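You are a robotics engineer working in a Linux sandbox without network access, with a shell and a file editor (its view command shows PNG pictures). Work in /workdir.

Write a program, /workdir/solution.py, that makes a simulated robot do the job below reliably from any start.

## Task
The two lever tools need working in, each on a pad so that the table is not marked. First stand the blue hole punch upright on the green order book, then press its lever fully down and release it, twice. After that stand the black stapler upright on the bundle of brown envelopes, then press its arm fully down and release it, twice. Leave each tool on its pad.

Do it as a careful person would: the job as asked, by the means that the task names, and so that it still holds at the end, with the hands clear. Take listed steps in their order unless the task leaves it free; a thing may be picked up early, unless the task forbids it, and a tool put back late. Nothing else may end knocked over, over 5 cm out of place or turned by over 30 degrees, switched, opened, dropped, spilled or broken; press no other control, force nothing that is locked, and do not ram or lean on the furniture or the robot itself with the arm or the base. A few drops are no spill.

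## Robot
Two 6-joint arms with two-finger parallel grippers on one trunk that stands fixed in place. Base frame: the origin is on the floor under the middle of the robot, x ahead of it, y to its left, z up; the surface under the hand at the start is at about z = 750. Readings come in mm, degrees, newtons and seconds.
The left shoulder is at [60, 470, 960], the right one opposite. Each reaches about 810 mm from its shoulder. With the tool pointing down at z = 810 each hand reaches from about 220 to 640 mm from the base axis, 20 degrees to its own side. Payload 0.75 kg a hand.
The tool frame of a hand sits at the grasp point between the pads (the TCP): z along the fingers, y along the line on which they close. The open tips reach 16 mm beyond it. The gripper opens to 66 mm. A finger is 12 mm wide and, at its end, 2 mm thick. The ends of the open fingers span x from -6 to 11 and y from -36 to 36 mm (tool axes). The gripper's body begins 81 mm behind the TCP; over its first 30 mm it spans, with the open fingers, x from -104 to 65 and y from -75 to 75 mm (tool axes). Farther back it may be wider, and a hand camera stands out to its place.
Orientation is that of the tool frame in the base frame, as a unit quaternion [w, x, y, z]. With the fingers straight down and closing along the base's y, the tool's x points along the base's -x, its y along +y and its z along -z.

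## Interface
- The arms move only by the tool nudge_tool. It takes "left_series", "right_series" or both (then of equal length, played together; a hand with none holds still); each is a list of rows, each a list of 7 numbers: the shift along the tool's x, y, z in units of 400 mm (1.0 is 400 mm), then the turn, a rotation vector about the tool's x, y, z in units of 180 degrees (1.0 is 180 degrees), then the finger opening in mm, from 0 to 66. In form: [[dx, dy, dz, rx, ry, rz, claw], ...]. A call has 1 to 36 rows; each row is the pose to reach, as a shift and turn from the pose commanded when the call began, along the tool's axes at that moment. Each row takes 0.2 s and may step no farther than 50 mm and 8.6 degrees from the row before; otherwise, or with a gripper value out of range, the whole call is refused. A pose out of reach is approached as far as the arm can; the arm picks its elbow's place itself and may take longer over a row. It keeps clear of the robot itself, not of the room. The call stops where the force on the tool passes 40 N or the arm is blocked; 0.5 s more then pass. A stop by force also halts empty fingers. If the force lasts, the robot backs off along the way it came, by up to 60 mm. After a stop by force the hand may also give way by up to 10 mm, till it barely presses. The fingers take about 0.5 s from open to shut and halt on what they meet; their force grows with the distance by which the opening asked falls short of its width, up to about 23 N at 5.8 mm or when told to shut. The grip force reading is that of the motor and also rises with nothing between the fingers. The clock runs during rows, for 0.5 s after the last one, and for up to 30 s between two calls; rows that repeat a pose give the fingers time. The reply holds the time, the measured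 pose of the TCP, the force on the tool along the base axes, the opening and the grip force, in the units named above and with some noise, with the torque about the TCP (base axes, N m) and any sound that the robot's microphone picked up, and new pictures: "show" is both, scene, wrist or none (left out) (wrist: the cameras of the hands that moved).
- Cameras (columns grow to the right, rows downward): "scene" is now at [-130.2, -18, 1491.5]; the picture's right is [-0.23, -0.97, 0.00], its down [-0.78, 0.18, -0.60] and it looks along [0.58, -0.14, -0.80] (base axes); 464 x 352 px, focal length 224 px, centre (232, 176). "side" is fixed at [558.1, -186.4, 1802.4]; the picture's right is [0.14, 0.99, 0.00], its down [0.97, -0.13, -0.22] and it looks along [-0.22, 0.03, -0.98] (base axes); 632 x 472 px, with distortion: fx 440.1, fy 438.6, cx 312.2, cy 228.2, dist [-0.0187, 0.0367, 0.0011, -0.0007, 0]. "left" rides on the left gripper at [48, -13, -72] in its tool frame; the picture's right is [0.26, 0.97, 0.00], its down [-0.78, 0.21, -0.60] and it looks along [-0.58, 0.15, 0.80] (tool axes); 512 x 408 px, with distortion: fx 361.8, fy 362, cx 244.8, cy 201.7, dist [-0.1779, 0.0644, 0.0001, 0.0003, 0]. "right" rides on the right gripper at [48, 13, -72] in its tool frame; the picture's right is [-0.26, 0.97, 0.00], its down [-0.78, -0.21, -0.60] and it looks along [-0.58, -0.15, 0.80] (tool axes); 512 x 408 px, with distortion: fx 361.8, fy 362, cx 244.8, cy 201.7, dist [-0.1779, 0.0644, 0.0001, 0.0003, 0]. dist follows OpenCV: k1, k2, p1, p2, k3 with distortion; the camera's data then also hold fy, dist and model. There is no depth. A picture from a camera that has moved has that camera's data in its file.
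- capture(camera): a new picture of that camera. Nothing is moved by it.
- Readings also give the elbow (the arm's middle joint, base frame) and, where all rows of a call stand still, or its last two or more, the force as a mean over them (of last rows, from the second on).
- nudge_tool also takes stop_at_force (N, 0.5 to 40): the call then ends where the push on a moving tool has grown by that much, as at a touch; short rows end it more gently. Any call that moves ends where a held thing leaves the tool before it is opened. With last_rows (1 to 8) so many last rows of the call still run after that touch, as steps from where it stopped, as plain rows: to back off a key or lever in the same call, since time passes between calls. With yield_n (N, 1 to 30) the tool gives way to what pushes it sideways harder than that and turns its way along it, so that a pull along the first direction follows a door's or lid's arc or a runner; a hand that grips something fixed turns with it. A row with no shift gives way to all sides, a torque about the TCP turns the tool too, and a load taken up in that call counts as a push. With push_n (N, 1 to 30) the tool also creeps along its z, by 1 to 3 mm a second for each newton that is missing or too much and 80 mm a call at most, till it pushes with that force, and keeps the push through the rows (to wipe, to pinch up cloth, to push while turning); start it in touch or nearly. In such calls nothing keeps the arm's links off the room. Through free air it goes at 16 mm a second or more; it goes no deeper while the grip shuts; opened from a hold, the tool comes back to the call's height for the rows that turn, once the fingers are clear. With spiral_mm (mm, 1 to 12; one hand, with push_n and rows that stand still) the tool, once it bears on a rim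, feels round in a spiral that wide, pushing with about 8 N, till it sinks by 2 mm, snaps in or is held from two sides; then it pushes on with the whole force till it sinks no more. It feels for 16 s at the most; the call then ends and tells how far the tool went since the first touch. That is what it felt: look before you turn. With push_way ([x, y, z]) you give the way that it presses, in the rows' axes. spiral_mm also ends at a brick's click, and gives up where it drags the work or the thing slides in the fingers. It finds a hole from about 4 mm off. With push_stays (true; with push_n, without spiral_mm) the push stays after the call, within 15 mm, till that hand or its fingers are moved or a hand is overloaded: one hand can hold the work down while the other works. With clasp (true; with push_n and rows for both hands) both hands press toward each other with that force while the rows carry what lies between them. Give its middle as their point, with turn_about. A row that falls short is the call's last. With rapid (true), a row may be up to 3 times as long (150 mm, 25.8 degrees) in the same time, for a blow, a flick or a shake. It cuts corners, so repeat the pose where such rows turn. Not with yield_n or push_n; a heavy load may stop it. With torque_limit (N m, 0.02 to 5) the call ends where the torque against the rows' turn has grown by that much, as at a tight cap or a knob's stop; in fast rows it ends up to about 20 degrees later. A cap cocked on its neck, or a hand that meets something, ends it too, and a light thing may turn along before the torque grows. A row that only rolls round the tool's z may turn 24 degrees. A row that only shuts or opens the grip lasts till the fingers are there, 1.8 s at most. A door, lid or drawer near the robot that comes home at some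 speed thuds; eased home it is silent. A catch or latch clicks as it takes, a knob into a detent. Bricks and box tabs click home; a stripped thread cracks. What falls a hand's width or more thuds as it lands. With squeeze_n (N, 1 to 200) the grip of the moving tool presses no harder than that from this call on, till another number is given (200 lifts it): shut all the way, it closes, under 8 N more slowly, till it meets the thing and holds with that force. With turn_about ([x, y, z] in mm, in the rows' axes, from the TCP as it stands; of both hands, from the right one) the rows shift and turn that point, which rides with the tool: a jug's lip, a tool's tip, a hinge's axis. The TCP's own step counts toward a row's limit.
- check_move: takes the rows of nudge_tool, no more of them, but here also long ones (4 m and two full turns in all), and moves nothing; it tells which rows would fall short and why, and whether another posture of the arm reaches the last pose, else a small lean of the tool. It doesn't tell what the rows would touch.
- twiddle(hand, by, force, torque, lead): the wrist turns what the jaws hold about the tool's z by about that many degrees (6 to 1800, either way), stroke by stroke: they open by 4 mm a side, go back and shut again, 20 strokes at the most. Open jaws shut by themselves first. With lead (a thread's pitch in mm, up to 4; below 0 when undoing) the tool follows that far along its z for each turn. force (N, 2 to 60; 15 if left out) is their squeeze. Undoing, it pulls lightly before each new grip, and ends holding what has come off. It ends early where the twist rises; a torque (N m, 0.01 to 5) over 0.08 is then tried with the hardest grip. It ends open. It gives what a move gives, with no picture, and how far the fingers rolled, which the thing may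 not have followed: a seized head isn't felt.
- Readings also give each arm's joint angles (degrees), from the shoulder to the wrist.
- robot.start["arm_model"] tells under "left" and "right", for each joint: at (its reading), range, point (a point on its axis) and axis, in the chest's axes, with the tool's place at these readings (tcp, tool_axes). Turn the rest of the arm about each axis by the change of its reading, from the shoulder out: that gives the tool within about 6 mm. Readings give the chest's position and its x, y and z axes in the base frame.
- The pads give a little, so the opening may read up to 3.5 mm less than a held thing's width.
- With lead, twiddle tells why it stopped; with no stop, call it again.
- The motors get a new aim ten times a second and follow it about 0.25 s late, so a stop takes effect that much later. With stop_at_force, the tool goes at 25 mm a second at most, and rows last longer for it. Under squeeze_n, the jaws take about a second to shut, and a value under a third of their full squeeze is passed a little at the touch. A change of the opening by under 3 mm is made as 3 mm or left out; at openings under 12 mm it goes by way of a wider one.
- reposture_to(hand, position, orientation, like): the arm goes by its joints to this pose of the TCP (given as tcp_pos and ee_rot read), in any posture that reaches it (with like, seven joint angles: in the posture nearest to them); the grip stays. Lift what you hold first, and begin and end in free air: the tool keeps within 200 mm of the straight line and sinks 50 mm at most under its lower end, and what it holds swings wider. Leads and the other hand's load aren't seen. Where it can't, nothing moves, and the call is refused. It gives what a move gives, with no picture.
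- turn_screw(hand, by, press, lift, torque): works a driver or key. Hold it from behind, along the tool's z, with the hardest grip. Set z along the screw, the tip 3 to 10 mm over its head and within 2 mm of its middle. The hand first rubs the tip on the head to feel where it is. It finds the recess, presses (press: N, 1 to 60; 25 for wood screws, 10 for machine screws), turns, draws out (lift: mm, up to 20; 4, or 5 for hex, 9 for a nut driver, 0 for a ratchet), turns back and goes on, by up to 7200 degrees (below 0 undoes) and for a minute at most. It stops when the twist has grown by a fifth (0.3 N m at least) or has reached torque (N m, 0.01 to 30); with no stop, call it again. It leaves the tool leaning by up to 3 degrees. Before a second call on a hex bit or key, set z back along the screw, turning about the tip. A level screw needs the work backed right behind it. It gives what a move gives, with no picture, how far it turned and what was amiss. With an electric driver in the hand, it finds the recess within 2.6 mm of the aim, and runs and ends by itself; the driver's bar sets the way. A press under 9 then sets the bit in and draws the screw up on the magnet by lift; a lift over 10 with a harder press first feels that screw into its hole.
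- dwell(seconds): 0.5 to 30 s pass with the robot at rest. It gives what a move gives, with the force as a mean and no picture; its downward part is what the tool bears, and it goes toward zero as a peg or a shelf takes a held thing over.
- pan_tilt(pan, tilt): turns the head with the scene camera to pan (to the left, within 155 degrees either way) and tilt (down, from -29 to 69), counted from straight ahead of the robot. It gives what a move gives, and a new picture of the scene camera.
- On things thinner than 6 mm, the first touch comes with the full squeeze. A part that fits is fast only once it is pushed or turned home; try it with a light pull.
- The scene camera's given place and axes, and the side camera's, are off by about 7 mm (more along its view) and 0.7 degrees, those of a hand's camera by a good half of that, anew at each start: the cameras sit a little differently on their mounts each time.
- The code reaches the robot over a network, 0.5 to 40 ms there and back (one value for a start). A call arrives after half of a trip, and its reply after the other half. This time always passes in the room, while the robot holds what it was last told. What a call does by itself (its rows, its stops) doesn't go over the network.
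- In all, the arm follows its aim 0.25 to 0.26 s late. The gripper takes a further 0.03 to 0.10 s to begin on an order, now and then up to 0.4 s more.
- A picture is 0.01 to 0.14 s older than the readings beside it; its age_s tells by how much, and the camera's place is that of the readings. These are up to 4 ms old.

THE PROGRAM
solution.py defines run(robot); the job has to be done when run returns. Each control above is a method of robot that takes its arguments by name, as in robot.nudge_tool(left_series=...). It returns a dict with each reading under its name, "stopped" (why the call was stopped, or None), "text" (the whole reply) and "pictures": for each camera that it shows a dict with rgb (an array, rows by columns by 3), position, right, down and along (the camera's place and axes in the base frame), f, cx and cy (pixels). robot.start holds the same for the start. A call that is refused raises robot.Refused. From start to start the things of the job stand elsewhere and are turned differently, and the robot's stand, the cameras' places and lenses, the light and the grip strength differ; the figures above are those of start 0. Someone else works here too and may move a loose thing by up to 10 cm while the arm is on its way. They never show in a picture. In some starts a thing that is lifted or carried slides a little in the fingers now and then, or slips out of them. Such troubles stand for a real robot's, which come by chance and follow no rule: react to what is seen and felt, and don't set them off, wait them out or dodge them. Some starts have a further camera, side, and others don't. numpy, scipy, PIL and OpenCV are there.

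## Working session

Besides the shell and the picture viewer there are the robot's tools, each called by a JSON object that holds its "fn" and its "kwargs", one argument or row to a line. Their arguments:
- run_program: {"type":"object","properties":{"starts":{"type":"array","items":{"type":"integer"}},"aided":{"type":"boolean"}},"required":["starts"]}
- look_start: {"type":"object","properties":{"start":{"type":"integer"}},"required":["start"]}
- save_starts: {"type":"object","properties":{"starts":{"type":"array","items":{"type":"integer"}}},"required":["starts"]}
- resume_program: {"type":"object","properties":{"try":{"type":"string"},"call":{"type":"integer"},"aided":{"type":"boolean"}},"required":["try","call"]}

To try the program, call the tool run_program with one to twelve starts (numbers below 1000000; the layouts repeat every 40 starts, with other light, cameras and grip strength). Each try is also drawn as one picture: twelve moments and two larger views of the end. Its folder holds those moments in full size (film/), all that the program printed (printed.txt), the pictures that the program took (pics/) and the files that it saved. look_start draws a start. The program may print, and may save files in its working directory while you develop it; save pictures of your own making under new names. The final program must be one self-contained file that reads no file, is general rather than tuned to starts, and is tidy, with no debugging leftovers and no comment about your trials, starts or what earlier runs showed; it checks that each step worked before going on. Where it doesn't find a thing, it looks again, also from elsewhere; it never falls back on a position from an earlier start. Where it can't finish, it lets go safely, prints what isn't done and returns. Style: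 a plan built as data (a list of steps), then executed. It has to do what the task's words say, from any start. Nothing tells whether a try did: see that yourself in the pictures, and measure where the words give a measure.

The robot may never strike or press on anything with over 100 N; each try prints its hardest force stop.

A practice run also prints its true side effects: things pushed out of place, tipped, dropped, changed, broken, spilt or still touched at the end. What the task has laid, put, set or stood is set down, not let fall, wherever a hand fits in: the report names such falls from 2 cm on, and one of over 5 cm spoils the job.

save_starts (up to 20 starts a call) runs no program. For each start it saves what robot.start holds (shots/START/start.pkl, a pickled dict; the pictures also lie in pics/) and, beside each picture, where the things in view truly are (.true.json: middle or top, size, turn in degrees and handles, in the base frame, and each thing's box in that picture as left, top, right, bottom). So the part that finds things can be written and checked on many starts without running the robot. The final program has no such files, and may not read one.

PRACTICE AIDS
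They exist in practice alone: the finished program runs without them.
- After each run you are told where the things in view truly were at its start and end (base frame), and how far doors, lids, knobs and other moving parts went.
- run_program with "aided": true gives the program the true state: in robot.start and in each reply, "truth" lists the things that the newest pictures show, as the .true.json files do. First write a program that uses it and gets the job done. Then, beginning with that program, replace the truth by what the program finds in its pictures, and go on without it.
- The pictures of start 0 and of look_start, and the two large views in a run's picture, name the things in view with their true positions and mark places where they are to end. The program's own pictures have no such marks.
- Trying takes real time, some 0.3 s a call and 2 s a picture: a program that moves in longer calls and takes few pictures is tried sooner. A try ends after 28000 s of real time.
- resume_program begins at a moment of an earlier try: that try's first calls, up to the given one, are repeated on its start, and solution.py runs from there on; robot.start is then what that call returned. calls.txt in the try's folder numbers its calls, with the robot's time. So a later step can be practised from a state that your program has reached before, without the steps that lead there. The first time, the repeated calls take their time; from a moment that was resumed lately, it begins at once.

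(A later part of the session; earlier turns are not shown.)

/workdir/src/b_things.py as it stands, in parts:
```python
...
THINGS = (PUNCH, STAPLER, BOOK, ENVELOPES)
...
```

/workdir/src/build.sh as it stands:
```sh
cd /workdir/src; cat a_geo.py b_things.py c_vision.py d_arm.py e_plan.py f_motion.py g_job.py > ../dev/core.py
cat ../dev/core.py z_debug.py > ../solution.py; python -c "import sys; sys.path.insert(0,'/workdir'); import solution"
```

```bash
cd /workdir; cat src/f_motion.py src/g_job.py src/z_debug.py
```

```text
# ---------------------------------------------------------------- moving an arm

class Arm:
    """One arm. Its joints are soft, so the pose that it is told (aim) differs from the one it reads (p, R)."""

    def __init__(self, robot, side):
        self.robot, self.side = robot, side
        self.read(robot.start)
        self.aim, self.opening = (self.p, self.R), 66
        self.rest = postures(side, SHOULDERS[side] + [150, 0, 10], aimed(0, 90, 0))[0]

    def read(self, reply):
        w, *xyz = reply[self.side + "_ee_rot"]
        self.p, self.R = np.array(reply[self.side + "_tcp_pos"], float), Rotation.from_quat([*xyz, w]).as_matrix()
        self.q = np.delete(reply[self.side + "_joint angles"], 2) * MIRROR[self.side]
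        self.width = reply[self.side + "_gripper_width"]
        self.push = reply[self.side + "_force"][2]
        if reply["stopped"]:
            self.aim = (self.p, self.R)
            raise Setback(reply["stopped"])

    @property
    def lag(self):
        return self.p - self.aim[0]

    def at_rest(self):
        return np.abs(self.q - self.rest).max() < 6

    def glide(self, ps, Rs):
        """Go through closely spaced tool poses."""
        poses = list(zip(ps, Rs))
        for first in range(0, len(poses), 24):
            p0, R0 = self.aim
            rows = [[*map(float, R0.T @ (p - p0) / 400), *map(float, to_rotvec(R0.T @ R) / math.pi), self.opening]
                    for p, R in poses[first:first + 24]]
            reply = self.robot.nudge_tool(**{self.side + "_series": rows + rows[-1:]})
            self.aim = poses[first + len(rows) - 1]
            self.read(reply)

    def move(self, p, R=None, step=20):
        """Go straight to a tool pose."""
        p0, R0 = self.aim
        turn = np.zeros(3) if R is None else to_rotvec(R @ R0.T)
        count = max(1, math.ceil(math.dist(p, p0) / step), math.ceil(math.degrees(np.linalg.norm(turn)) / 5))
        shares = np.arange(1, count + 1)[:, None] / count
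        self.glide(p0 + shares * (p - p0), from_rotvec(shares * turn) @ R0)

    def shift(self, by, step=20):
        self.move(self.aim[0] + by, step=step)

    def reach(self, p, R=None, step=20):
        """Go straight to a tool pose, allowing for how the hand trails its aim."""
        self.move(p - self.lag, R, step)

    def grip(self, opening):
        self.opening = opening
        self.glide([self.aim[0]] * 3, [self.aim[1]] * 3)

    def swing(self, q):
        """Go by the joints to a posture, in legs that stay close to the straight line."""
        path = np.linspace(self.q, q, 13)
        p = forward(self.side, path)[0]
        stray = np.linalg.norm(p - np.linspace(p[0], p[-1], len(p)), axis=1).max()
        if stray > 140 or p[:, 2].min() < min(p[0, 2], p[-1, 2]) - 30:
            self.swing(path[6])
            return self.swing(q)
        p, R, _, _ = forward(self.side, q)
        *xyz, w = map(float, Rotation.from_matrix(R).as_quat())
        like = [float(angle) for angle in np.insert(q * MIRROR[self.side], 2, 0)]
        try:
            reply = self.robot.reposture_to(hand=self.side, position=[float(v) for v in p], orientation=[w, *xyz], like=like)
        except self.robot.Refused as refusal:
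            raise Setback(str(refusal)) from None
        self.aim = (p, R)
        self.read(reply)

    def travel(self, q, room):
        """Take the empty hand to a posture by a free way."""
        last = self.q
        for posture in plan_travel(self.side, room, self.q, q):
            if np.abs(posture - last).max() > 0.01:
                self.swing(posture)
            last = posture

    def view(self):
        self.read(self.robot.dwell(seconds=0.5))
        return View(self.robot.capture(camera=self.side)["pictures"][self.side], (self.p, self.R), self.width)


# ---------------------------------------------------------------- the job

WORK_AREA = lattice((300, 520, 740), (-550, -330, -110, 110, 330, 550), (TABLE_Z,))
SURE = {PUNCH: 0.48, STAPLER: 0.48, BOOK: 0.5, ENVELOPES: 0.33}     # least match in the head's picture
SURE_CLOSE_UP = 0.3


class Job:
    def __init__(self, robot):
        self.robot = robot
        self.arms = {side: Arm(robot, side) for side in SIDES}
        self.poses = {}             # where each thing is, as well as is known
        self.surveyed = {}          # where the head's camera last put it
        self.checked = set()        # the tools seen from close by to stand on their pads
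        self.clutter = np.full(Room.SHAPE, 100 / Room.CLUTTER_HEIGHT)
        self.arm = self.arms["right"]

    # ------------------------------------------------------------ knowing the room

    def room(self, side, without=None):
        """The room for one arm, with the other at rest."""
        other = self.arms[SIDES[side == "left"]]
        solids = [thing.solid(pose) for thing, pose in self.poses.items() if thing is not without]
        return Room(self.clutter, solids + arm_bulk(other.side, other.rest))

    def rooms(self, without):
        return {side: self.room(side, without) for side in SIDES}

    def head_view(self, pan=0, tilt=45):
        view = View(self.robot.pan_tilt(pan=pan, tilt=tilt)["pictures"]["scene"])
        for arm in self.arms.values():
            for solid in arm_bulk(arm.side, arm.q):
                view.hide(solid)
        return view

    def survey(self):
        """Find the four things and the clutter with the head's camera, from other angles where need be."""
        self.rest()
        found = {}
        for pan, tilt, aside in ((0, 45, 0), (25, 52, 50), (-25, 52, 50), (0, 36, 80)):
            for arm in self.arms.values():
                if aside:
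                    arm.swing(arm.rest + [math.copysign(aside, SHOULDERS[arm.side][1]), -15, 0, 0, 0, 0])
            view = self.head_view(pan, tilt)
            for thing in THINGS:
                sighting = fit(view, thing, found[thing]) if thing in found else search(view, thing, WORK_AREA, 112)[0]
                print("   survey", thing.name, sighting.pose.round(), round(sighting.match, 2), round(sighting.seen, 2))
                if sighting.match > SURE[thing]:
                    found[thing] = sighting.pose
                    view.hide_thing(thing, sighting)
            if not aside:
                uv = view.project(Room.cells())
                other = (sample(view.wood, uv) < 0.5) & (sample(view.clear, uv) > 0)
                self.clutter = cv2.morphologyEx(other.astype(np.uint8), cv2.MORPH_OPEN, np.ones((4, 4), np.uint8))
            if len(found) == len(THINGS):
                break
        for tool in TOOLS:
            if tool.thing in found and tool.pad in found:
                found[tool.thing] = self.on_its_support(view, tool, found[tool.thing], found[tool.pad])
        self.surveyed = found
        self.poses = {thing: pose.copy() for thing, pose in found.items()}
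        self.checked.clear()

    @staticmethod
    def on_its_support(view, tool, pose, pad_pose):
        """The pose of a tool that was taken to stand on the table, raised along the line of sight if it is on its pad."""
        top = TABLE_Z + tool.pad.size[2]
        x, y, _ = view.ground(view.project(origin(pose)), top)
        within = np.abs(([x, y, top] - origin(pad_pose)) @ about(2, pad_pose[2]))[:2] < np.array(tool.pad.size[:2]) / 2
        return np.array([x, y, pose[2], top]) if within.all() else pose

    def need(self, *things):
        missing = [thing.name for thing in things if thing not in self.poses]
        if missing:
            raise Setback("can't find the " + " or the ".join(missing))

    def go(self, side, q):
        """Take one arm to a posture, with the other at rest."""
        for arm in self.arms.values():
            if arm.side != side and not arm.at_rest():
                arm.travel(arm.rest, self.room(arm.side))
        self.arm = self.arms[side]
        self.arm.travel(q, self.room(side))

    def look(self, side, thing, distance, near, across=None):
        """Sight a thing with a hand's camera, from a second side if the first view is unclear."""
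        pose, avoid = self.poses[thing], None
        for _ in range(2):
            station = plan_look(side, self.room(side), origin(pose) + 0.4 * thing.size[2] * UP, distance, near, across, avoid)
            if station.cost == np.inf:
                break
            self.go(side, station.q)
            if self.arm.opening != 66:
                self.arm.grip(66)
            view = self.arm.view()
            for radius in (48, 128):
                best, *others = search(view, thing, [origin(pose)], radius, tries=4)
                print("   look", thing.name, best.pose.round(), round(best.match, 2), [round(o.match, 2) for o in others], round(best.seen, 2))
                if best.match > SURE_CLOSE_UP + 0.1 * (radius > 100):
                    return view, best, others
            avoid = station.R @ CAMERAS[side][1]
        raise Setback("the %s isn't where it was" % thing.name)

    # ------------------------------------------------------------ standing a tool on its pad

    def stand(self, tool):
        """Bring the tool onto the middle of its pad, and see from close by that it stands there."""
        self.need(tool.thing, tool.pad)
        for _ in range(4):
            if self.poses[tool.thing][3] > TABLE_Z + 1 and (tool in self.checked or self.inspect(tool)):
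                return
            carry = self.prepare_grip(tool)
            self.take(carry)
            self.set_down(self.carry_over(carry))
        raise Setback("the %s doesn't get onto the %s" % (tool.thing.name, tool.pad.name))

    def choose_carry(self, tool, favourite=None):
        rooms = self.rooms(without=tool.thing)
        pose = self.poses[tool.thing]
        carry = plan_carry(tool, pose, pad_goals(tool, self.poses[tool.pad]), rooms, favourite)
        if carry is None or carry.cost > 4:
            detour = plan_stopover(tool, self.poses, rooms)
            if detour and (carry is None or detour.cost < carry.cost):
                return detour
        if carry is None:
            raise Setback("no way found to carry the " + tool.thing.name)
        return carry

    def prepare_grip(self, tool):
        """Plan the carry, and sight the tool from close to where the hand will take it."""
        thing = tool.thing
        carry = self.choose_carry(tool)
        for _ in range(4):
            before, hold = self.poses[thing], carry.hold
            _, sighting, _ = self.look(hold.side, thing, 225, carry.q)
            pose = sighting.pose.copy()
            pose[:2] -= sighting.error[:2]
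            moved = math.dist(pose[:2], before[:2]) > 32 or abs(wrap(pose[2] - before[2], 180)) > 15
            if not moved and tool.pad in self.surveyed and before[3] == TABLE_Z and thing in self.surveyed:
                self.poses[tool.pad][:2] = self.surveyed[tool.pad][:2] + 0.7 * (pose[:2] - self.surveyed[thing][:2])
            if moved:
                self.surveyed.pop(thing, None)
            self.poses[thing] = pose
            carry = self.choose_carry(tool, hold)
            print("   plan", carry.hold.side, round(carry.hold.grip.heading), round(carry.hold.grip.pitch), round(carry.hold.grip.roll), carry.goal.round(), round(carry.cost, 1), carry.q.round())
            if not moved and carry.hold.side == hold.side and np.abs(carry.q - self.arm.q).max() < 110:
                break
        self.lean = sighting.error[2]
        return carry

    def take(self, carry):
        """Put the fingers round the tool and close them."""
        hold, tool = carry.hold, carry.hold.tool
        p, R = hold.grip.on(self.poses[tool.thing])
        way = p - np.outer((0, RUN_UP / 2, RUN_UP), R[:, 2])
        self.go(hold.side, follow(hold.side, way + 6 * UP, np.array([R] * 3), carry.q)[-1])
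        arm = self.arm
        arm.opening = tool.opening
        arm.move(way[1] + 6 * UP - [*arm.lag[:2], 0], R, step=12)
        arm.reach(p, step=12)
        if math.dist(arm.p, p) > 4:
            arm.reach(p)
        print("   at grip", (arm.p - p).round(1), arm.lag.round(1))
        if math.dist(arm.p, p) > 10:
            raise Setback("the fingers don't get round the " + tool.thing.name)
        arm.grip(0)
        print("   closed", arm.width)
        if not tool.held_width[0] < arm.width < 45:
            raise Setback("the fingers missed the " + tool.thing.name)
        self.checked.discard(tool)

    def check_hold(self, tool):
        if not tool.held_width[0] < self.arm.width < tool.held_width[1]:
            raise Setback("the %s isn't properly in the fingers" % tool.thing.name)

    def follow_carry(self, carry):
        """Play a carry's path. The hand trails less while the shoulder sinks than while it rises."""
        arm = self.arm
        sinking = np.gradient(follow(arm.side, carry.p, carry.R, arm.q)[:, 1]) > 0
        allowance = np.clip(-arm.lag[2], 12, 34) - 13 * np.convolve(sinking, [0.34, 0.33, 0.33])[:len(sinking)]
        arm.glide(carry.p + np.outer(allowance, UP), carry.R)
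        print("   carried", (arm.p - carry.p[-1]).round(1), arm.lag.round(1), arm.width)
        self.check_hold(carry.hold.tool)

    def carry_over(self, carry):
        """Lift the tool and take it over its goal, following the pad if that has been moved meanwhile."""
        arm, hold, tool = self.arm, carry.hold, carry.hold.tool
        forward_first = draw_out(tool.thing, self.poses[tool.thing])
        if forward_first:
            arm.move(arm.p + 24 * UP, step=10)
            arm.shift([forward_first, 0, 0], step=10)
        arm.move(carry.p[0] + 22 * UP, step=12)
        print("   lifted", (arm.p - carry.p[0]).round(1), arm.lag.round(1), arm.width)
        if arm.p[2] < carry.p[0, 2] - 4:
            arm.shift((carry.p[0, 2] - arm.p[2]) * UP)
        self.check_hold(tool)
        self.follow_carry(carry)
        if carry.goal[3] > TABLE_Z and self.pad_has_moved(hold):
            room = self.room(arm.side, without=tool.thing)
            onward = cheapest_carry([(hold, arm.q, carry.end, landing) for landing in
                                     landings(hold, room, pad_goals(tool, self.poses[tool.pad]))], {arm.side: room})
            if onward:
                carry = onward
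                self.follow_carry(carry)
        return carry

    def pad_has_moved(self, hold):
        """Look at the pad past the held tool, and take up its new place if it has one."""
        pad = hold.tool.pad
        view = self.head_view()
        view.hide(carried(hold.load() * 1.15, self.arm.p, self.arm.R))
        view.hide(carried(hold.load(), self.arm.p + 45 * UP, self.arm.R))
        old = fit(view, pad, self.surveyed[pad])
        new = search(view, pad, [origin(self.surveyed[pad])], 120)[0]
        change = new.pose - self.surveyed[pad]
        change[2] = wrap(change[2], 180)
        print("   pad", change.round(), round(old.match, 2), round(new.match, 2), round(new.seen, 2))
        if new.match < 0.7 * SURE[pad] or (np.hypot(*change[:2]) < 15 and abs(change[2]) < 10):
            return False
        if math.dist(old.pose[:2], self.surveyed[pad][:2]) < 10 and old.match > 0.8 * new.match:
            return False
        self.poses[pad] = self.poses[pad] + change
        self.surveyed[pad] = new.pose
        return True

    def set_down(self, carry):
        """Lower the tool till its support takes the weight, let go and back off."""
        arm, hold = self.arm, carry.hold
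        p, R = hold.grip.on(carry.goal, carry.end[3])
        p[2] = carry.goal[2 + 1] - (R[2] @ hold.load().T).min()
        arm.move(np.r_[p[:2] - arm.lag[:2], p[2] + 19], step=10)
        arm.move(np.r_[p[:2] - arm.lag[:2], p[2] + 16], step=10)
        free = arm.lag[2]
        while arm.lag[2] < free + 5:
            print("      down", (arm.p - p).round(1), arm.lag.round(1), arm.push)
            if arm.p[2] < p[2] - 30:
                raise Setback("nothing is under the " + hold.tool.thing.name)
            arm.shift(-3 * UP)
            free = min(free, arm.lag[2])
        print("   set", (arm.p - p).round(1), arm.lag.round(1), arm.push, arm.width)
        self.check_hold(hold.tool)
        self.poses[hold.tool.thing] = carry.goal.copy()
        self.surveyed.pop(hold.tool.thing, None)
        self.let_go(hold.tool.opening)

    def let_go(self, opening):
        arm = self.arm
        arm.grip(opening)
        arm.move(arm.p - RUN_UP * arm.R[:, 2] + 14 * UP, step=14)

    def inspect(self, tool):
        """Sight the tool and its pad in one picture; true if it stands well on the pad."""
        thing, pad = tool.thing, tool.pad
        side = self.arm.side
        view, sighting, others = self.look(side, thing, 320, self.arm.q, across=self.poses[thing][2] if thing is STAPLER else None)
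        view.hide_thing(thing, sighting)
        under = search(view, pad, [origin(self.poses[pad])], 128, tries=4)[0]
        top = TABLE_Z + pad.size[2]
        pad_pose = under.pose.copy()
        pad_pose[:2] = view.ground(view.project(np.r_[pad_pose[:2], top], under.error), top, sighting.error)[:2]
        margin, off = pad_margin(tool, sighting.pose, pad_pose), math.dist(sighting.pose[:2], pad_pose[:2])
        print("   inspect", pad_pose.round(), round(under.match, 2), round(under.seen, 2), "margin", round(margin), "off", (sighting.pose - pad_pose).round())
        if under.match < 0.2:
            raise Setback("can't see the %s under the %s" % (pad.name, thing.name))
        self.poses[thing], self.poses[pad] = sighting.pose, pad_pose
        if (margin > 3 and off < 25) or (margin > -8 and off < 8):
            self.checked.add(tool)
        return tool in self.checked

    # ------------------------------------------------------------ working a lever

    def press(self, tool):
        """Press the lever down to its stop and let it come back up."""
        self.stand(tool)
        thing = tool.thing
        rooms = self.rooms(without=thing)

        def best_station():
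            return min((plan_press(tool, self.poses[thing], side, rooms[side], arm.q) for side, arm in self.arms.items()),
                       key=lambda station: station.cost + 1.5 * (station.side != self.arm.side))

        station = best_station()
        if station.cost == np.inf:
            raise Setback("the lever of the %s is out of reach" % thing.name)
        before = self.poses[thing]
        _, sighting, others = self.look(station.side, thing, 210, station.q)
        same_way = [s for s in [sighting] + others if abs(wrap(s.pose[2] - before[2])) < 30 and s.match > sighting.match - 0.1]
        sighting = (same_way or [sighting])[0]
        self.poses[thing] = sighting.pose - np.r_[sighting.error[:2], 0, 0]
        if math.dist(sighting.pose[:2], before[:2]) > 30 or not same_way:
            self.checked.discard(tool)
            raise Setback("the %s has moved" % thing.name)
        station = plan_press(tool, self.poses[thing], station.side, rooms[station.side], station.q)
        way = station.p + np.outer((0, 20, 40), UP)
        self.go(station.side, follow(station.side, way, np.array([station.R] * 3), station.q)[-1])
        self.stroke(tool, station)

    def stroke(self, tool, station):
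        arm = self.arm
        arm.grip(tool.press_opening)
        for height in (22, 16):
            arm.move(np.r_[station.p[:2] - arm.lag[:2], station.p[2] + height], station.R)
        stroke = about(2, self.poses[tool.thing][2]) @ tool.stroke
        start, way, full = arm.aim[0], give(arm.side, arm.q), -stroke[2]
        free, idle, touch, stalls, sunk = arm.lag[2], arm.push, arm.p[2], 0, 0
        while stalls < 2 and arm.push < min(idle + 26, 33) and sunk < full + 12 and touch > station.p[2] - 16:
            sunk, bearing, z = touch - arm.p[2], arm.lag[2] - free, arm.p[2]
            if bearing < 1.2:
                free, touch, sunk, bearing = min(free, arm.lag[2]), z, 0, 0
            aim = start + stroke * min(sunk / full, 1) - way * bearing
            arm.move(np.r_[aim[:2], arm.aim[0][2] - 3])
            stalls = stalls + 1 if z - arm.p[2] < 0.8 and sunk > 0.65 * full else 0
            print("      press", (arm.p - station.p).round(1), arm.lag.round(1), arm.push, round(sunk, 1))
        sunk, bearing = touch - arm.p[2], arm.lag[2] - free
        print("   pressed", round(sunk, 1), round(bearing, 1), arm.push, stalls, round(touch - station.p[2], 1))
        arm.move(start + 10 * UP, step=12)
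        arm.shift(30 * UP)
        if not (0.65 * full < sunk < full + 12 and bearing > 6):
            raise Setback("the lever of the %s went %d mm, not %d" % (tool.thing.name, sunk, full))

    # ------------------------------------------------------------ ending

    def rest(self):
        """Take both hands clear of the table."""
        for arm in sorted(self.arms.values(), key=lambda a: a is not self.arm):
            if not arm.at_rest():
                arm.travel(arm.rest, self.room(arm.side))

    def confirm(self):
        """With the hands clear, see that both tools are still on their pads."""
        self.survey()
        for tool in TOOLS:
            self.need(tool.thing, tool.pad)
            if pad_margin(tool, self.poses[tool.thing], self.poses[tool.pad]) < -8:
                self.stand(tool)
        self.rest()

    def recover(self):
        """Put down whatever is held, and get the hand clear."""
        arm = self.arm
        if arm.opening == 0 and arm.width > 4:
            for _ in range(40):
                if arm.lag[2] > 2:
                    break
                arm.shift(-4 * UP)
        self.let_go(66)


PLAN = [
    ("find the tools and the pads", Job.survey),
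    ("stand the hole punch on the order book", Job.stand, PUNCH_TOOL),
    ("press the hole punch a first time", Job.press, PUNCH_TOOL),
    ("press the hole punch a second time", Job.press, PUNCH_TOOL),
    ("stand the stapler on the envelopes", Job.stand, STAPLER_TOOL),
    ("press the stapler a first time", Job.press, STAPLER_TOOL),
    ("press the stapler a second time", Job.press, STAPLER_TOOL),
    ("see that each tool is left on its pad", Job.confirm),
]


def run(robot):
    job = Job(robot)
    for what, action, *arguments in PLAN:
        for attempt in range(4):
            try:
                if attempt:
                    job.survey()
                action(job, *arguments)
                print("done:", what)
                break
            except Setback as setback:
                print("setback (%s): %s" % (what, setback))
                job.recover()
        else:
            print("not done:", what)
            return


# ---- development recorder
import pickle as _pickle, traceback as _tb
np.set_printoptions(suppress=True, linewidth=200, legacy='1.25')
_run = run
class _Rec:
    def __init__(s, robot):
        s._r = robot; s.Refused = robot.Refused; s.start = robot.start; s.log = [('start', {}, robot.start)]
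    def __getattr__(s, name):
        def call(**kw):
            try: rep = getattr(s._r, name)(**kw)
            except s.Refused as e:
                s.log.append((name, kw, str(e))); print('   REFUSED', name, e); raise
            s.log.append((name, kw, rep))
            heard = [l for l in rep['text'].split('\n') if l.startswith('heard')]
            if heard or rep['stopped']: print('   !! call', len(s.log) - 1, name, rep.get('clock'), heard, rep['stopped'] or '')
            if rep.get('pictures'):
                print('   PIC call', len(s.log) - 1, list(rep['pictures']), ' | '.join('%s %s %s t%s' % (t['name'][:7], t['centre'], t['yaw'], t.get('tilt')) for t in rep.get('truth') or [] if t['name'] in [x.name for x in THINGS]))
            return rep
        return call
def run(robot):
    rec = _Rec(robot)
    try: _run(rec)
    except Exception: _tb.print_exc(file=__import__('sys').stdout)
    finally: _pickle.dump(rec.log, open('log.pkl', 'wb'))
```

{"fn": "run_program", "kwargs": {
  "starts": [3],
  "aided": true
}}

```text
start 3: the program ran to its end; ended at 204 s after 168 calls; force stops 0; side effects: none; picture: runs/007_start3/film.png
truly, at the start (base frame, mm): hole punch middle [473.0, -166.0, 769.0], turned -14.0 degrees; order book middle [676.0, -178.0, 756.0], turned -81.0 degrees; hole punch lever middle [470.0, -176.0, 808.0], turned to -0.0 degrees (shut 0.0, open 16.0); stapler middle [430.0, 253.0, 766.0], turned 152.0 degrees; bundle of envelopes middle [558.0, 78.0, 757.0], turned -24.0 degrees; stapler arm middle [429.0, 254.0, 791.0], turned to -0.0 degrees (shut 0.0, open 9.0)
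truly, at the end (base frame, mm): hole punch middle [687.0, -186.0, 782.0], turned -81.0 degrees; order book middle [676.0, -178.0, 756.0], turned -81.0 degrees; hole punch lever middle [677.0, -187.0, 821.0], turned to -0.0 degrees (shut 0.0, open 16.0); stapler middle [551.0, 71.0, 780.0], turned 158.0 degrees; bundle of envelopes middle [557.0, 78.0, 757.0], turned -24.0 degrees; stapler arm middle [550.0, 72.0, 805.0], turned to -0.0 degrees (shut 0.0, open 9.0)
truly, parts that move: hole punch lever turns from 0 (shut) to 16 (open) degrees: -0 at the start, -0 to 16 on the way, -0 at the end; stapler arm turns from 0 (shut) to 9 (open) degrees: -0 at the start, -0 to 9 on the way, -0 at the end
155. 750.] 0.34 0.68 margin 31 off [-3. -3.  1. 14.]
done: stand the stapler on the envelopes
   PIC call 121 ['left'] hole pu [687.0, -186.0, 782.0] -81.0 t0 | order b [676.0, -178.0, 756.0] -81.0 t0 | stapler [552.0, 71.0, 780.0] 158.0 t0 | bundle  [558.0, 78.0, 757.0] -24.0 t0
   look stapler [555.  71. 157. 764.] 0.71 [0.34, 0.32, 0.17] 0.74
      press [ 1.1 -0.7  4.5] [-2.5  2.6 -8.5] 6.3 0
      press [ 1.6 -1.1  4.5] [-1.3  1.5 -5.5] 4.7 -0.2
      press [ 2.  -1.3  4.4] [-0.3  0.8 -2.6] 4.5 -0.2
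      press [ 2.1 -1.   2.9] [ 0.4  0.5 -1.1] 4.9 -0.1
      press [ 2.1 -0.9  0.9] [ 0.3  0.5 -0.1] 5.9 1.4
      press [ 2.  -0.8 -3.4] [-0.1  0.7 -1.4] 8.4 3.4
      press [ 1.8 -0.4 -6.6] [-1.7  1.8 -1.6] 10.2 7.7
      press [ 2.4 -0.6 -9. ] [-2.  2. -1.] 10.9 10.9
   !! call 135 nudge_tool 166.2 ['heard: thud'] 
      press [  3.3  -0.9 -10.1] [-1.6  1.9  0.9] 11.0 13.3
      press [  4.1  -1.3 -10.6] [-0.6  1.2  3.4] 11.8 14.4
      press [  4.7  -1.4 -10.4] [0.5 0.6 6.6] 10.6 14.9
   pressed 14.7 18.3 10.6 2 4.3
done: press the stapler a first time
   PIC call 145 ['left'] hole pu [687.0, -186.0, 782.0] -81.0 t0 | order b [676.0, -178.0, 756.0] -81.0 t0 | stapler [552.0, 71.0, 780.0] 158.0 t0 | bundle  [557.0, 78.0, 757.0] -24.0 t0
   look stapler [553.  68. 157. 764.] 0.74 [0.38, 0.15, 0.13] 0.72
      press [ 0.3 -0.7  3.5] [-5.1  2.8 -9.5] 6.2 0
      press [ 1.2 -1.2  3.4] [-4.4  2.1 -6.6] 5.7 1.6
      press [ 2.  -1.8  3.4] [-3.   0.8 -3.6] 6.1 1.7
      press [ 2.3 -1.6  1.9] [-2.1  0.2 -2.1] 6.3 1.7
      press [ 2.6 -0.8 -1.3] [-1.9  0.8 -2.3] 6.6 3.2
      press [ 2.9 -0.7 -4.2] [-2.4  1.3 -2.2] 8.5 6.4
      press [ 3.9  0.1 -8. ] [-2.2  2.4 -3. ] 9.2 9.3
      press [ 5.3 -0.9 -9.8] [-1.9  2.  -1.8] 9.1 13.1
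   !! call 159 nudge_tool 192.2 ['heard: thud'] 
      press [  6.3  -0.9 -11.8] [-0.9  1.8 -0.8] 10.5 14.9
      press [  7.3  -1.2 -11.7] [0.3 1.3 2.3] 9.3 16.9
      press [  7.9  -1.5 -12.4] [1.5 0.2 4.6] 8.3 16.8
   pressed 17.5 15.5 8.3 2 5.1
done: press the stapler a second time
   PIC call 168 ['scene'] hole pu [687.0, -186.0, 782.0] -81.0 t0 | order b [676.0, -178.0, 756.0] -81.0 t0 | stapler [551.0, 71.0, 780.0] 158.0 t0 | bundle  [557.0, 78.0, 757.0] -24.0 t0
   survey hole punch [ 705. -188.  -88.  750.] 0.67 1.0
   survey stapler [558.  76. 157. 750.] 0.72 1.0
   survey order book [ 669. -180.   99.  750.] 0.78 0.7
   survey bundle of envelopes [549.  78. 155. 750.] 0.48 0.95
done: see that each tool is left on its pad
```

View /workdir/runs/007_start3/film.png

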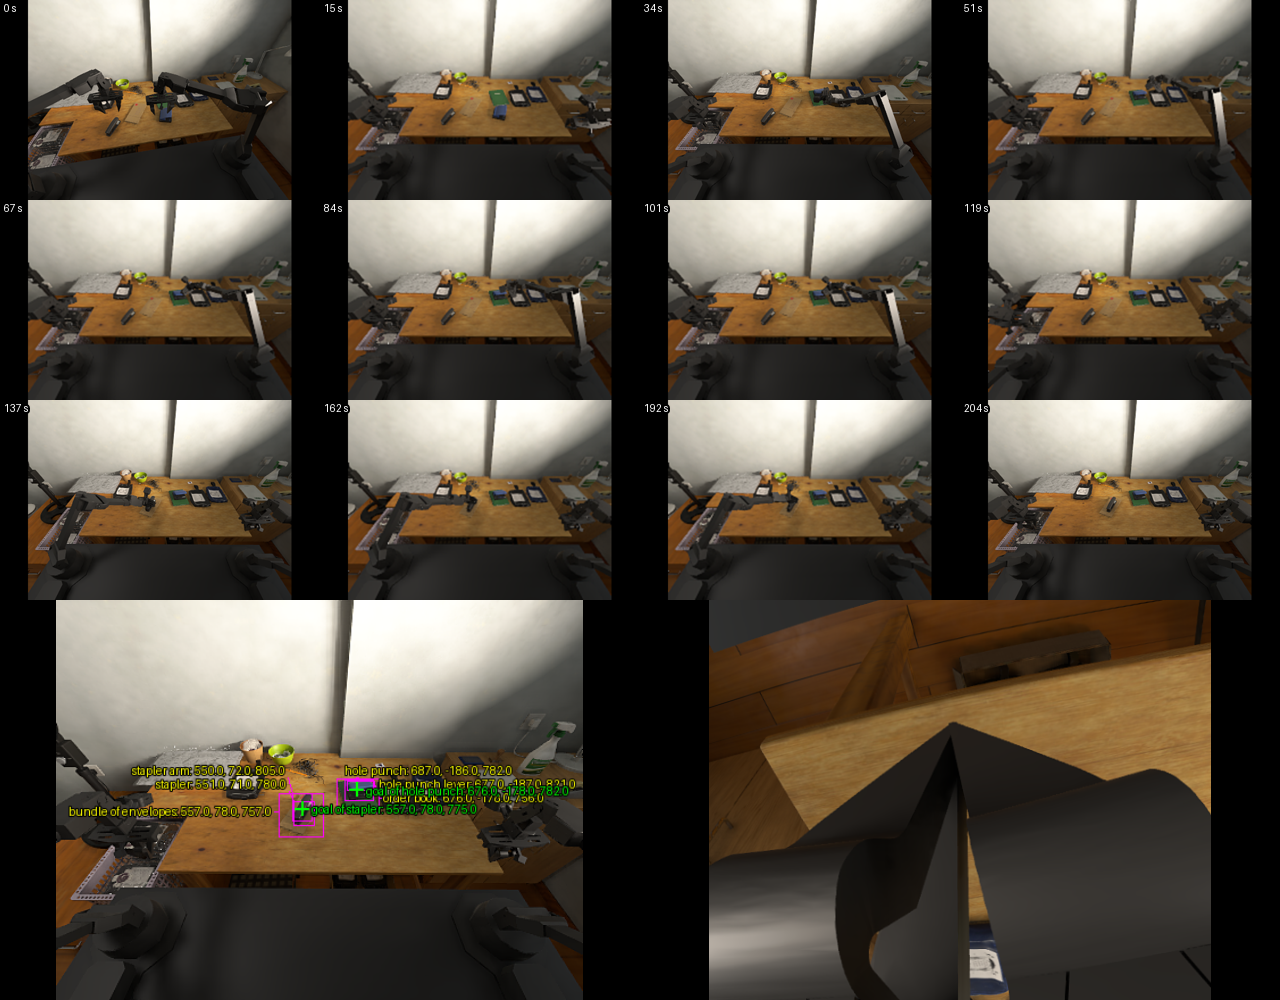

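```bash
cd /workdir; cut -c1-220 runs/007_start3/printed.txt | head -110; ls runs/007_start3
```

```text
   PIC call 5 ['scene'] hole pu [473.0, -166.0, 769.0] -14.0 t0 | order b [676.0, -178.0, 756.0] -81.0 t0 | stapler [430.0, 253.0, 766.0] 152.0 t0 | bundle  [558.0, 78.0, 757.0] -24.0 t0
   survey hole punch [ 467. -162.  -14.  750.] 0.82 1.0
   survey stapler [427. 258. 151. 750.] 0.74 1.0
   survey order book [ 671. -180.  100.  750.] 0.82 0.8
   survey bundle of envelopes [549.  77. 156. 750.] 0.54 1.0
done: find the tools and the pads
   PIC call 10 ['right'] hole pu [473.0, -166.0, 769.0] -14.0 t0 | order b [676.0, -178.0, 756.0] -81.0 t0 | stapler [430.0, 253.0, 766.0] 152.0 t0 | bundle  [558.0, 78.0, 757.0] -24.0 t0
   look hole punch [ 487. -169.  -17.  750.] 0.84 [0.35, 0.32, 0.31] 0.81
   plan right 90 24 -90 [ 684. -185.  280.  763.] 0.7 [ 15.  37. 113. -75. -54. -58.]
   at grip [-1.2  0.7 -1.5] [-5.  -1.9 -3.9]
   closed 9.6
   lifted [-7.3 -0.5 -3.3] [ -7.3  -0.5 -25.3] 8.8
   carried [-3.9 -4.1 -5.3] [ -3.9  -4.1 -17.6] 8.8
   PIC call 17 ['scene'] hole pu [682.0, -192.0, 804.0] -80.0 t3 | order b [676.0, -178.0, 756.0] -81.0 t0 | stapler [430.0, 253.0, 766.0] 152.0 t0 | bundle  [558.0, 78.0, 757.0] -24.0 t0
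   pad [-11.   0.  -1.   0.] 0.32 0.32 0.25
      down [ 0.2  0.8 -0.9] [ -5.5  -3.8 -16.9] 5.6
      down [ 0.2  0.9 -2.8] [ -5.5  -3.7 -15.8] 6.9
      down [ 0.9  1.3 -3.2] [ -4.8  -3.3 -13.2] 8.3
   set [ 1.8  1.7 -3.6] [ -3.9  -2.9 -10.6] 7.8 9.0
   PIC call 29 ['right'] hole pu [687.0, -186.0, 782.0] -80.0 t0 | order b [676.0, -178.0, 756.0] -81.0 t0 | stapler [430.0, 253.0, 766.0] 152.0 t0 | bundle  [558.0, 78.0, 757.0] -24.0 t0
   look hole punch [ 701. -194.  -82.  763.] 0.75 [0.44, 0.41, 0.18] 1.0
   inspect [ 688. -186.   98.  750.] 0.82 0.85 margin 10 off [  13.   -8. -180.   13.]
done: stand the hole punch on the order book
   PIC call 32 ['right'] hole pu [687.0, -186.0, 782.0] -80.0 t0 | order b [676.0, -178.0, 756.0] -81.0 t0 | stapler [430.0, 253.0, 766.0] 152.0 t0 | bundle  [558.0, 78.0, 757.0] -24.0 t0
   look hole punch [ 685. -182.  -83.  763.] 0.75 [0.38, 0.33, 0.23] 0.87
      press [-0.  -0.2  7.4] [-1.4 -2.8 -5.6] 5.3 0
      press [-0.2  0.9  5. ] [-1.6 -1.7 -5. ] 4.7 0
      press [-0.6  0.5  1.9] [-2.  -2.1 -5.1] 5.7 0
      press [-0.   0.8  0. ] [-1.4 -1.8 -4. ] 5.8 0
      press [ 0.9  1.2 -0.2] [ 0.7 -1.2 -1.2] 7.0 1.9
      press [ 0.5  1.3 -2. ] [ 1.2 -0.8  0. ] 7.2 2.1
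      press [-0.7  1.  -4.8] [ 1.  -0.9  0.2] 6.6 3.9
      press [ 0.1  1.1 -4.8] [ 3.  -0.7  3.2] 8.2 6.7
      press [-0.8  1.1 -6.8] [ 3.  -0.4  4.2] 10.4 6.7
      press [-1.   1.  -7.9] [ 3.8 -0.3  6.1] 9.9 8.7
      press [-1.3  0.7 -9.7] [ 4.5 -0.3  7.3] 10.8 9.8
      press [ -1.    1.  -10.5] [5.8 0.2 9.5] 11.7 11.6
      press [ -2.3   0.6 -13.1] [5.5 0.  9.9] 11.5 12.4
      press [ -3.1   1.  -14.9] [ 5.8  0.6 11.1] 12.4 15.0
      press [ -3.6   0.7 -16. ] [ 6.3  0.5 13. ] 13.1 16.8
      press [ -4.2   0.6 -17.6] [ 6.7  0.7 14.4] 13.2 17.9
   !! call 54 nudge_tool 73.5 ['heard: thud'] 
      press [ -4.2   0.8 -18.5] [ 7.3  1.  16.5] 14.1 19.5
      press [ -4.5   0.7 -19.2] [ 7.7  1.1 18.8] 16.4 20.4
      press [ -4.4   0.9 -19.4] [ 8.4  1.6 21.6] 19.6 21.1
   pressed 21.3 27.2 19.6 2 1.9
done: press the hole punch a first time
   PIC call 63 ['right'] hole pu [687.0, -186.0, 782.0] -81.0 t0 | order b [676.0, -178.0, 756.0] -81.0 t0 | stapler [430.0, 253.0, 766.0] 152.0 t0 | bundle  [558.0, 78.0, 757.0] -24.0 t0
   look hole punch [ 689. -186.  -83.  763.] 0.73 [0.47, 0.4, 0.36] 0.89
      press [ 1.5 -0.2  8.6] [-3.6 -0.2 -4.4] 4.7 0
      press [ 1.8 -0.5  6. ] [-2.4 -0.2 -4. ] 6.3 0.1
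      press [ 0.2 -0.6  2.7] [-2.9 -0.2 -4.3] 4.5 2.7
      press [-0.4 -1.1 -0.6] [-2.4 -0.6 -4.6] 5.1 6.0
      press [-0.1 -1.  -1.4] [-0.9 -0.4 -2.4] 6.5 9.3
      press [-0.  -1.2 -3. ] [ 0.2 -0.3 -1. ] 6.9 10.1
      press [-0.6 -1.3 -4.8] [ 0.6 -0.2  0.2] 7.2 11.7
      press [-0.4 -1.2 -5.6] [1.8 0.1 2.4] 8.0 13.5
      press [-1.4 -1.7 -8.1] [ 1.8 -0.1  2.9] 8.2 14.3
      press [-1.6 -1.6 -9.1] [2.7 0.1 4.9] 10.1 16.8
      press [-1.5 -1.6 -9.8] [3.7 0.4 7.2] 9.4 17.8
      press [ -2.1  -1.9 -12. ] [4.1 0.4 8. ] 10.4 18.5
      press [ -1.6  -1.9 -11.8] [ 4.8  0.4 11.2] 12.6 20.7
      press [ -2.   -1.9 -13.6] [ 5.4  0.8 12.4] 13.0 20.5
      press [ -2.4  -1.8 -14.2] [ 5.4  1.  14.8] 14.0 22.3
      press [ -3.   -1.9 -15.8] [ 5.5  1.1 16.2] 13.9 22.9
      press [ -3.   -2.  -16.7] [ 5.9  1.2 18.3] 14.4 24.5
      press [ -3.2  -1.9 -17.5] [ 6.3  1.5 20.5] 17.2 25.4
   !! call 87 nudge_tool 108.0 ['heard: thud'] 
      press [ -3.6  -2.  -18.8] [ 6.6  1.6 22.2] 17.7 26.2
      press [ -3.6  -1.9 -19.2] [ 7.1  1.9 24.8] 18.8 27.5
      press [ -3.3  -1.6 -19.4] [ 8.2  2.5 27.6] 21.6 27.9
   pressed 28.1 34.9 21.6 2 8.7
done: press the hole punch a second time
   PIC call 99 ['left'] hole pu [687.0, -186.0, 782.0] -81.0 t0 | order b [676.0, -178.0, 756.0] -81.0 t0 | stapler [430.0, 253.0, 766.0] 152.0 t0 | bundle  [558.0, 78.0, 757.0] -24.0 t0
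   look stapler [432. 250. 150. 750.] 0.84 [0.83, 0.59, 0.17] 0.77
   plan left 180 40 0 [553.  72. 156. 764.] 0.8 [-31.  25. 136.  -0. -31.   0.]
   at grip [-0.6 -1.  -0.6] [-5.6  2.1 -5.7]
   closed 32.8
   lifted [-4.1  2.2  4.9] [ -4.1   2.2 -17.1] 32.8
   carried [-4.   5.3 -9.6] [ -4.    5.3 -13.7] 32.8
   PIC call 107 ['scene'] hole pu [687.0, -186.0, 782.0] -81.0 t0 | order b [676.0, -178.0, 756.0] -81.0 t0 | stapler [546.0, 78.0, 795.0] 158.0 t3 | bundle  [558.0, 78.0, 757.0] -24.0 t0
   pad [ 2. -1. -0.  0.] 0.38 0.38 0.61
      down [ 0.3 -1.9  2.4] [ -4.8   3.4 -13.6] 5.5
      down [ 1.1 -1.9  2. ] [ -4.    3.4 -11. ] 4.7
      down [ 1.4 -1.8  0. ] [ -3.7   3.5 -10. ] 6.4
   set [ 2.  -1.9 -0.2] [-3.1  3.4 -7.2] 6.1 32.8
   PIC call 118 ['left'] hole pu [687.0, -186.0, 782.0] -81.0 t0 | order b [676.0, -178.0, 756.0] -81.0 t0 | stapler [552.0, 71.0, 780.0] 158.0 t0 | bundle  [558.0, 78.0, 757.0] -24.0 t0
   look stapler [558.  70. 157. 764.] 0.73 [0.46, 0.26, 0.05] 0.88
   inspect [562.  74. 155. 750.] 0.34 0.68 margin 31 off [-3. -3.  1. 14.]
done: stand the stapler on the envelopes
   PIC call 121 ['left'] hole pu [687.0, -186.0, 782.0] -81.0 t0 | order b [676.0, -178.0, 756.0] -81.0 t0 | stapler [552.0, 71.0, 780.0] 158.0 t0 | bundle  [558.0, 78.0, 757.0] -24.0 t0
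   look stapler [555.  71. 157. 764.] 0.71 [0.34, 0.32, 0.17] 0.74
      press [ 1.1 -0.7  4.5] [-2.5  2.6 -8.5] 6.3 0
      press [ 1.6 -1.1  4.5] [-1.3  1.5 -5.5] 4.7 -0.2
      press [ 2.  -1.3  4.4] [-0.3  0.8 -2.6] 4.5 -0.2
      press [ 2.1 -1.   2.9] [ 0.4  0.5 -1.1] 4.9 -0.1
      press [ 2.1 -0.9  0.9] [ 0.3  0.5 -0.1] 5.9 1.4
      press [ 2.  -0.8 -3.4] [-0.1  0.7 -1.4] 8.4 3.4
      press [ 1.8 -0.4 -6.6] [-1.7  1.8 -1.6] 10.2 7.7
      press [ 2.4 -0.6 -9. ] [-2.  2. -1.] 10.9 10.9
   !! call 135 nudge_tool 166.2 ['heard: thud'] 
      press [  3.3  -0.9 -10.1] [-1.6  1.9  0.9] 11.0 13.3
      press [  4.1  -1.3 -10.6] [-0.6  1.2  3.4] 11.8 14.4
      press [  4.7  -1.4 -10.4] [0.5 0.6 6.6] 10.6 14.9
   pressed 14.7 18.3 10.6 2 4.3
done: press the stapler a first time
   PIC call 145 ['left'] hole pu [687.0, -186.0, 782.0] -81.0 t0 | order b [676.0, -178.0, 756.0] -81.0 t0 | stapler [552.0, 71.0, 780.0] 158.0 t0 | bundle  [557.0, 78.0, 757.0] -24.0 t0
   look stapler [553.  68. 157. 764.] 0.74 [0.38, 0.15, 0.13] 0.72
      press [ 0.3 -0.7  3.5] [-5.1  2.8 -9.5] 6.2 0
      press [ 1.2 -1.2  3.4] [-4.4  2.1 -6.6] 5.7 1.6
calls.txt
film
film.png
log.pkl
pics
printed.txt
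solution.py
```

```bash
cd /workdir; cat > src/z_debug.py <<'EOF'


# ---- development recorder
import pickle as _pickle, traceback as _tb, builtins as _b, time as _time
np.set_printoptions(suppress=True, linewidth=200, legacy='1.25')
_run = run
_lines = []
def print(*a):
    s = ' '.join(str(x) for x in a)
    _lines.append(s)
    if not s.startswith(('   ', 'done')): _b.print(s[:200])
class _Rec:
    def __init__(s, robot):
        s._r = robot; s.Refused = robot.Refused; s.start = robot.start; s.log = [('start', {}, robot.start)]
    def __getattr__(s, name):
        def call(**kw):
            try: rep = getattr(s._r, name)(**kw)
            except s.Refused as e:
                s.log.append((name, kw, str(e))); print('   REFUSED', name, e); raise
            s.log.append((name, kw, rep))
            heard = [l for l in rep['text'].split('\n') if l.startswith('heard')]
            if heard or rep['stopped']: print('   !! call', len(s.log) - 1, name, rep.get('clock'), heard, rep['stopped'] or '')
            if rep.get('pictures'):
                print('   PIC call', len(s.log) - 1, rep.get('clock', ''), list(rep['pictures']), ' | '.join('%s %s %d t%s' % (t['name'][:4], ','.join('%d' % v for v in t['centre']), t['yaw'], t.get('tilt')) for t in rep.get('truth') or [] if t['name'] in [x.name for x in THINGS]))
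            return rep
        return call
def run(robot):
    rec = _Rec(robot); t = _time.process_time()
    try: _run(rec)
    except Exception: print('CRASH'); _lines.append(_tb.format_exc()); _b.print(_tb.format_exc()[-500:])
    finally:
        _pickle.dump(rec.log, open('log.pkl', 'wb'))
        _lines.append('cpu %.0f' % (_time.process_time() - t))
        open('debug.txt', 'w').write('\n'.join(_lines) + '\n')
EOF
sh src/build.sh
```

```text
(no output)
```

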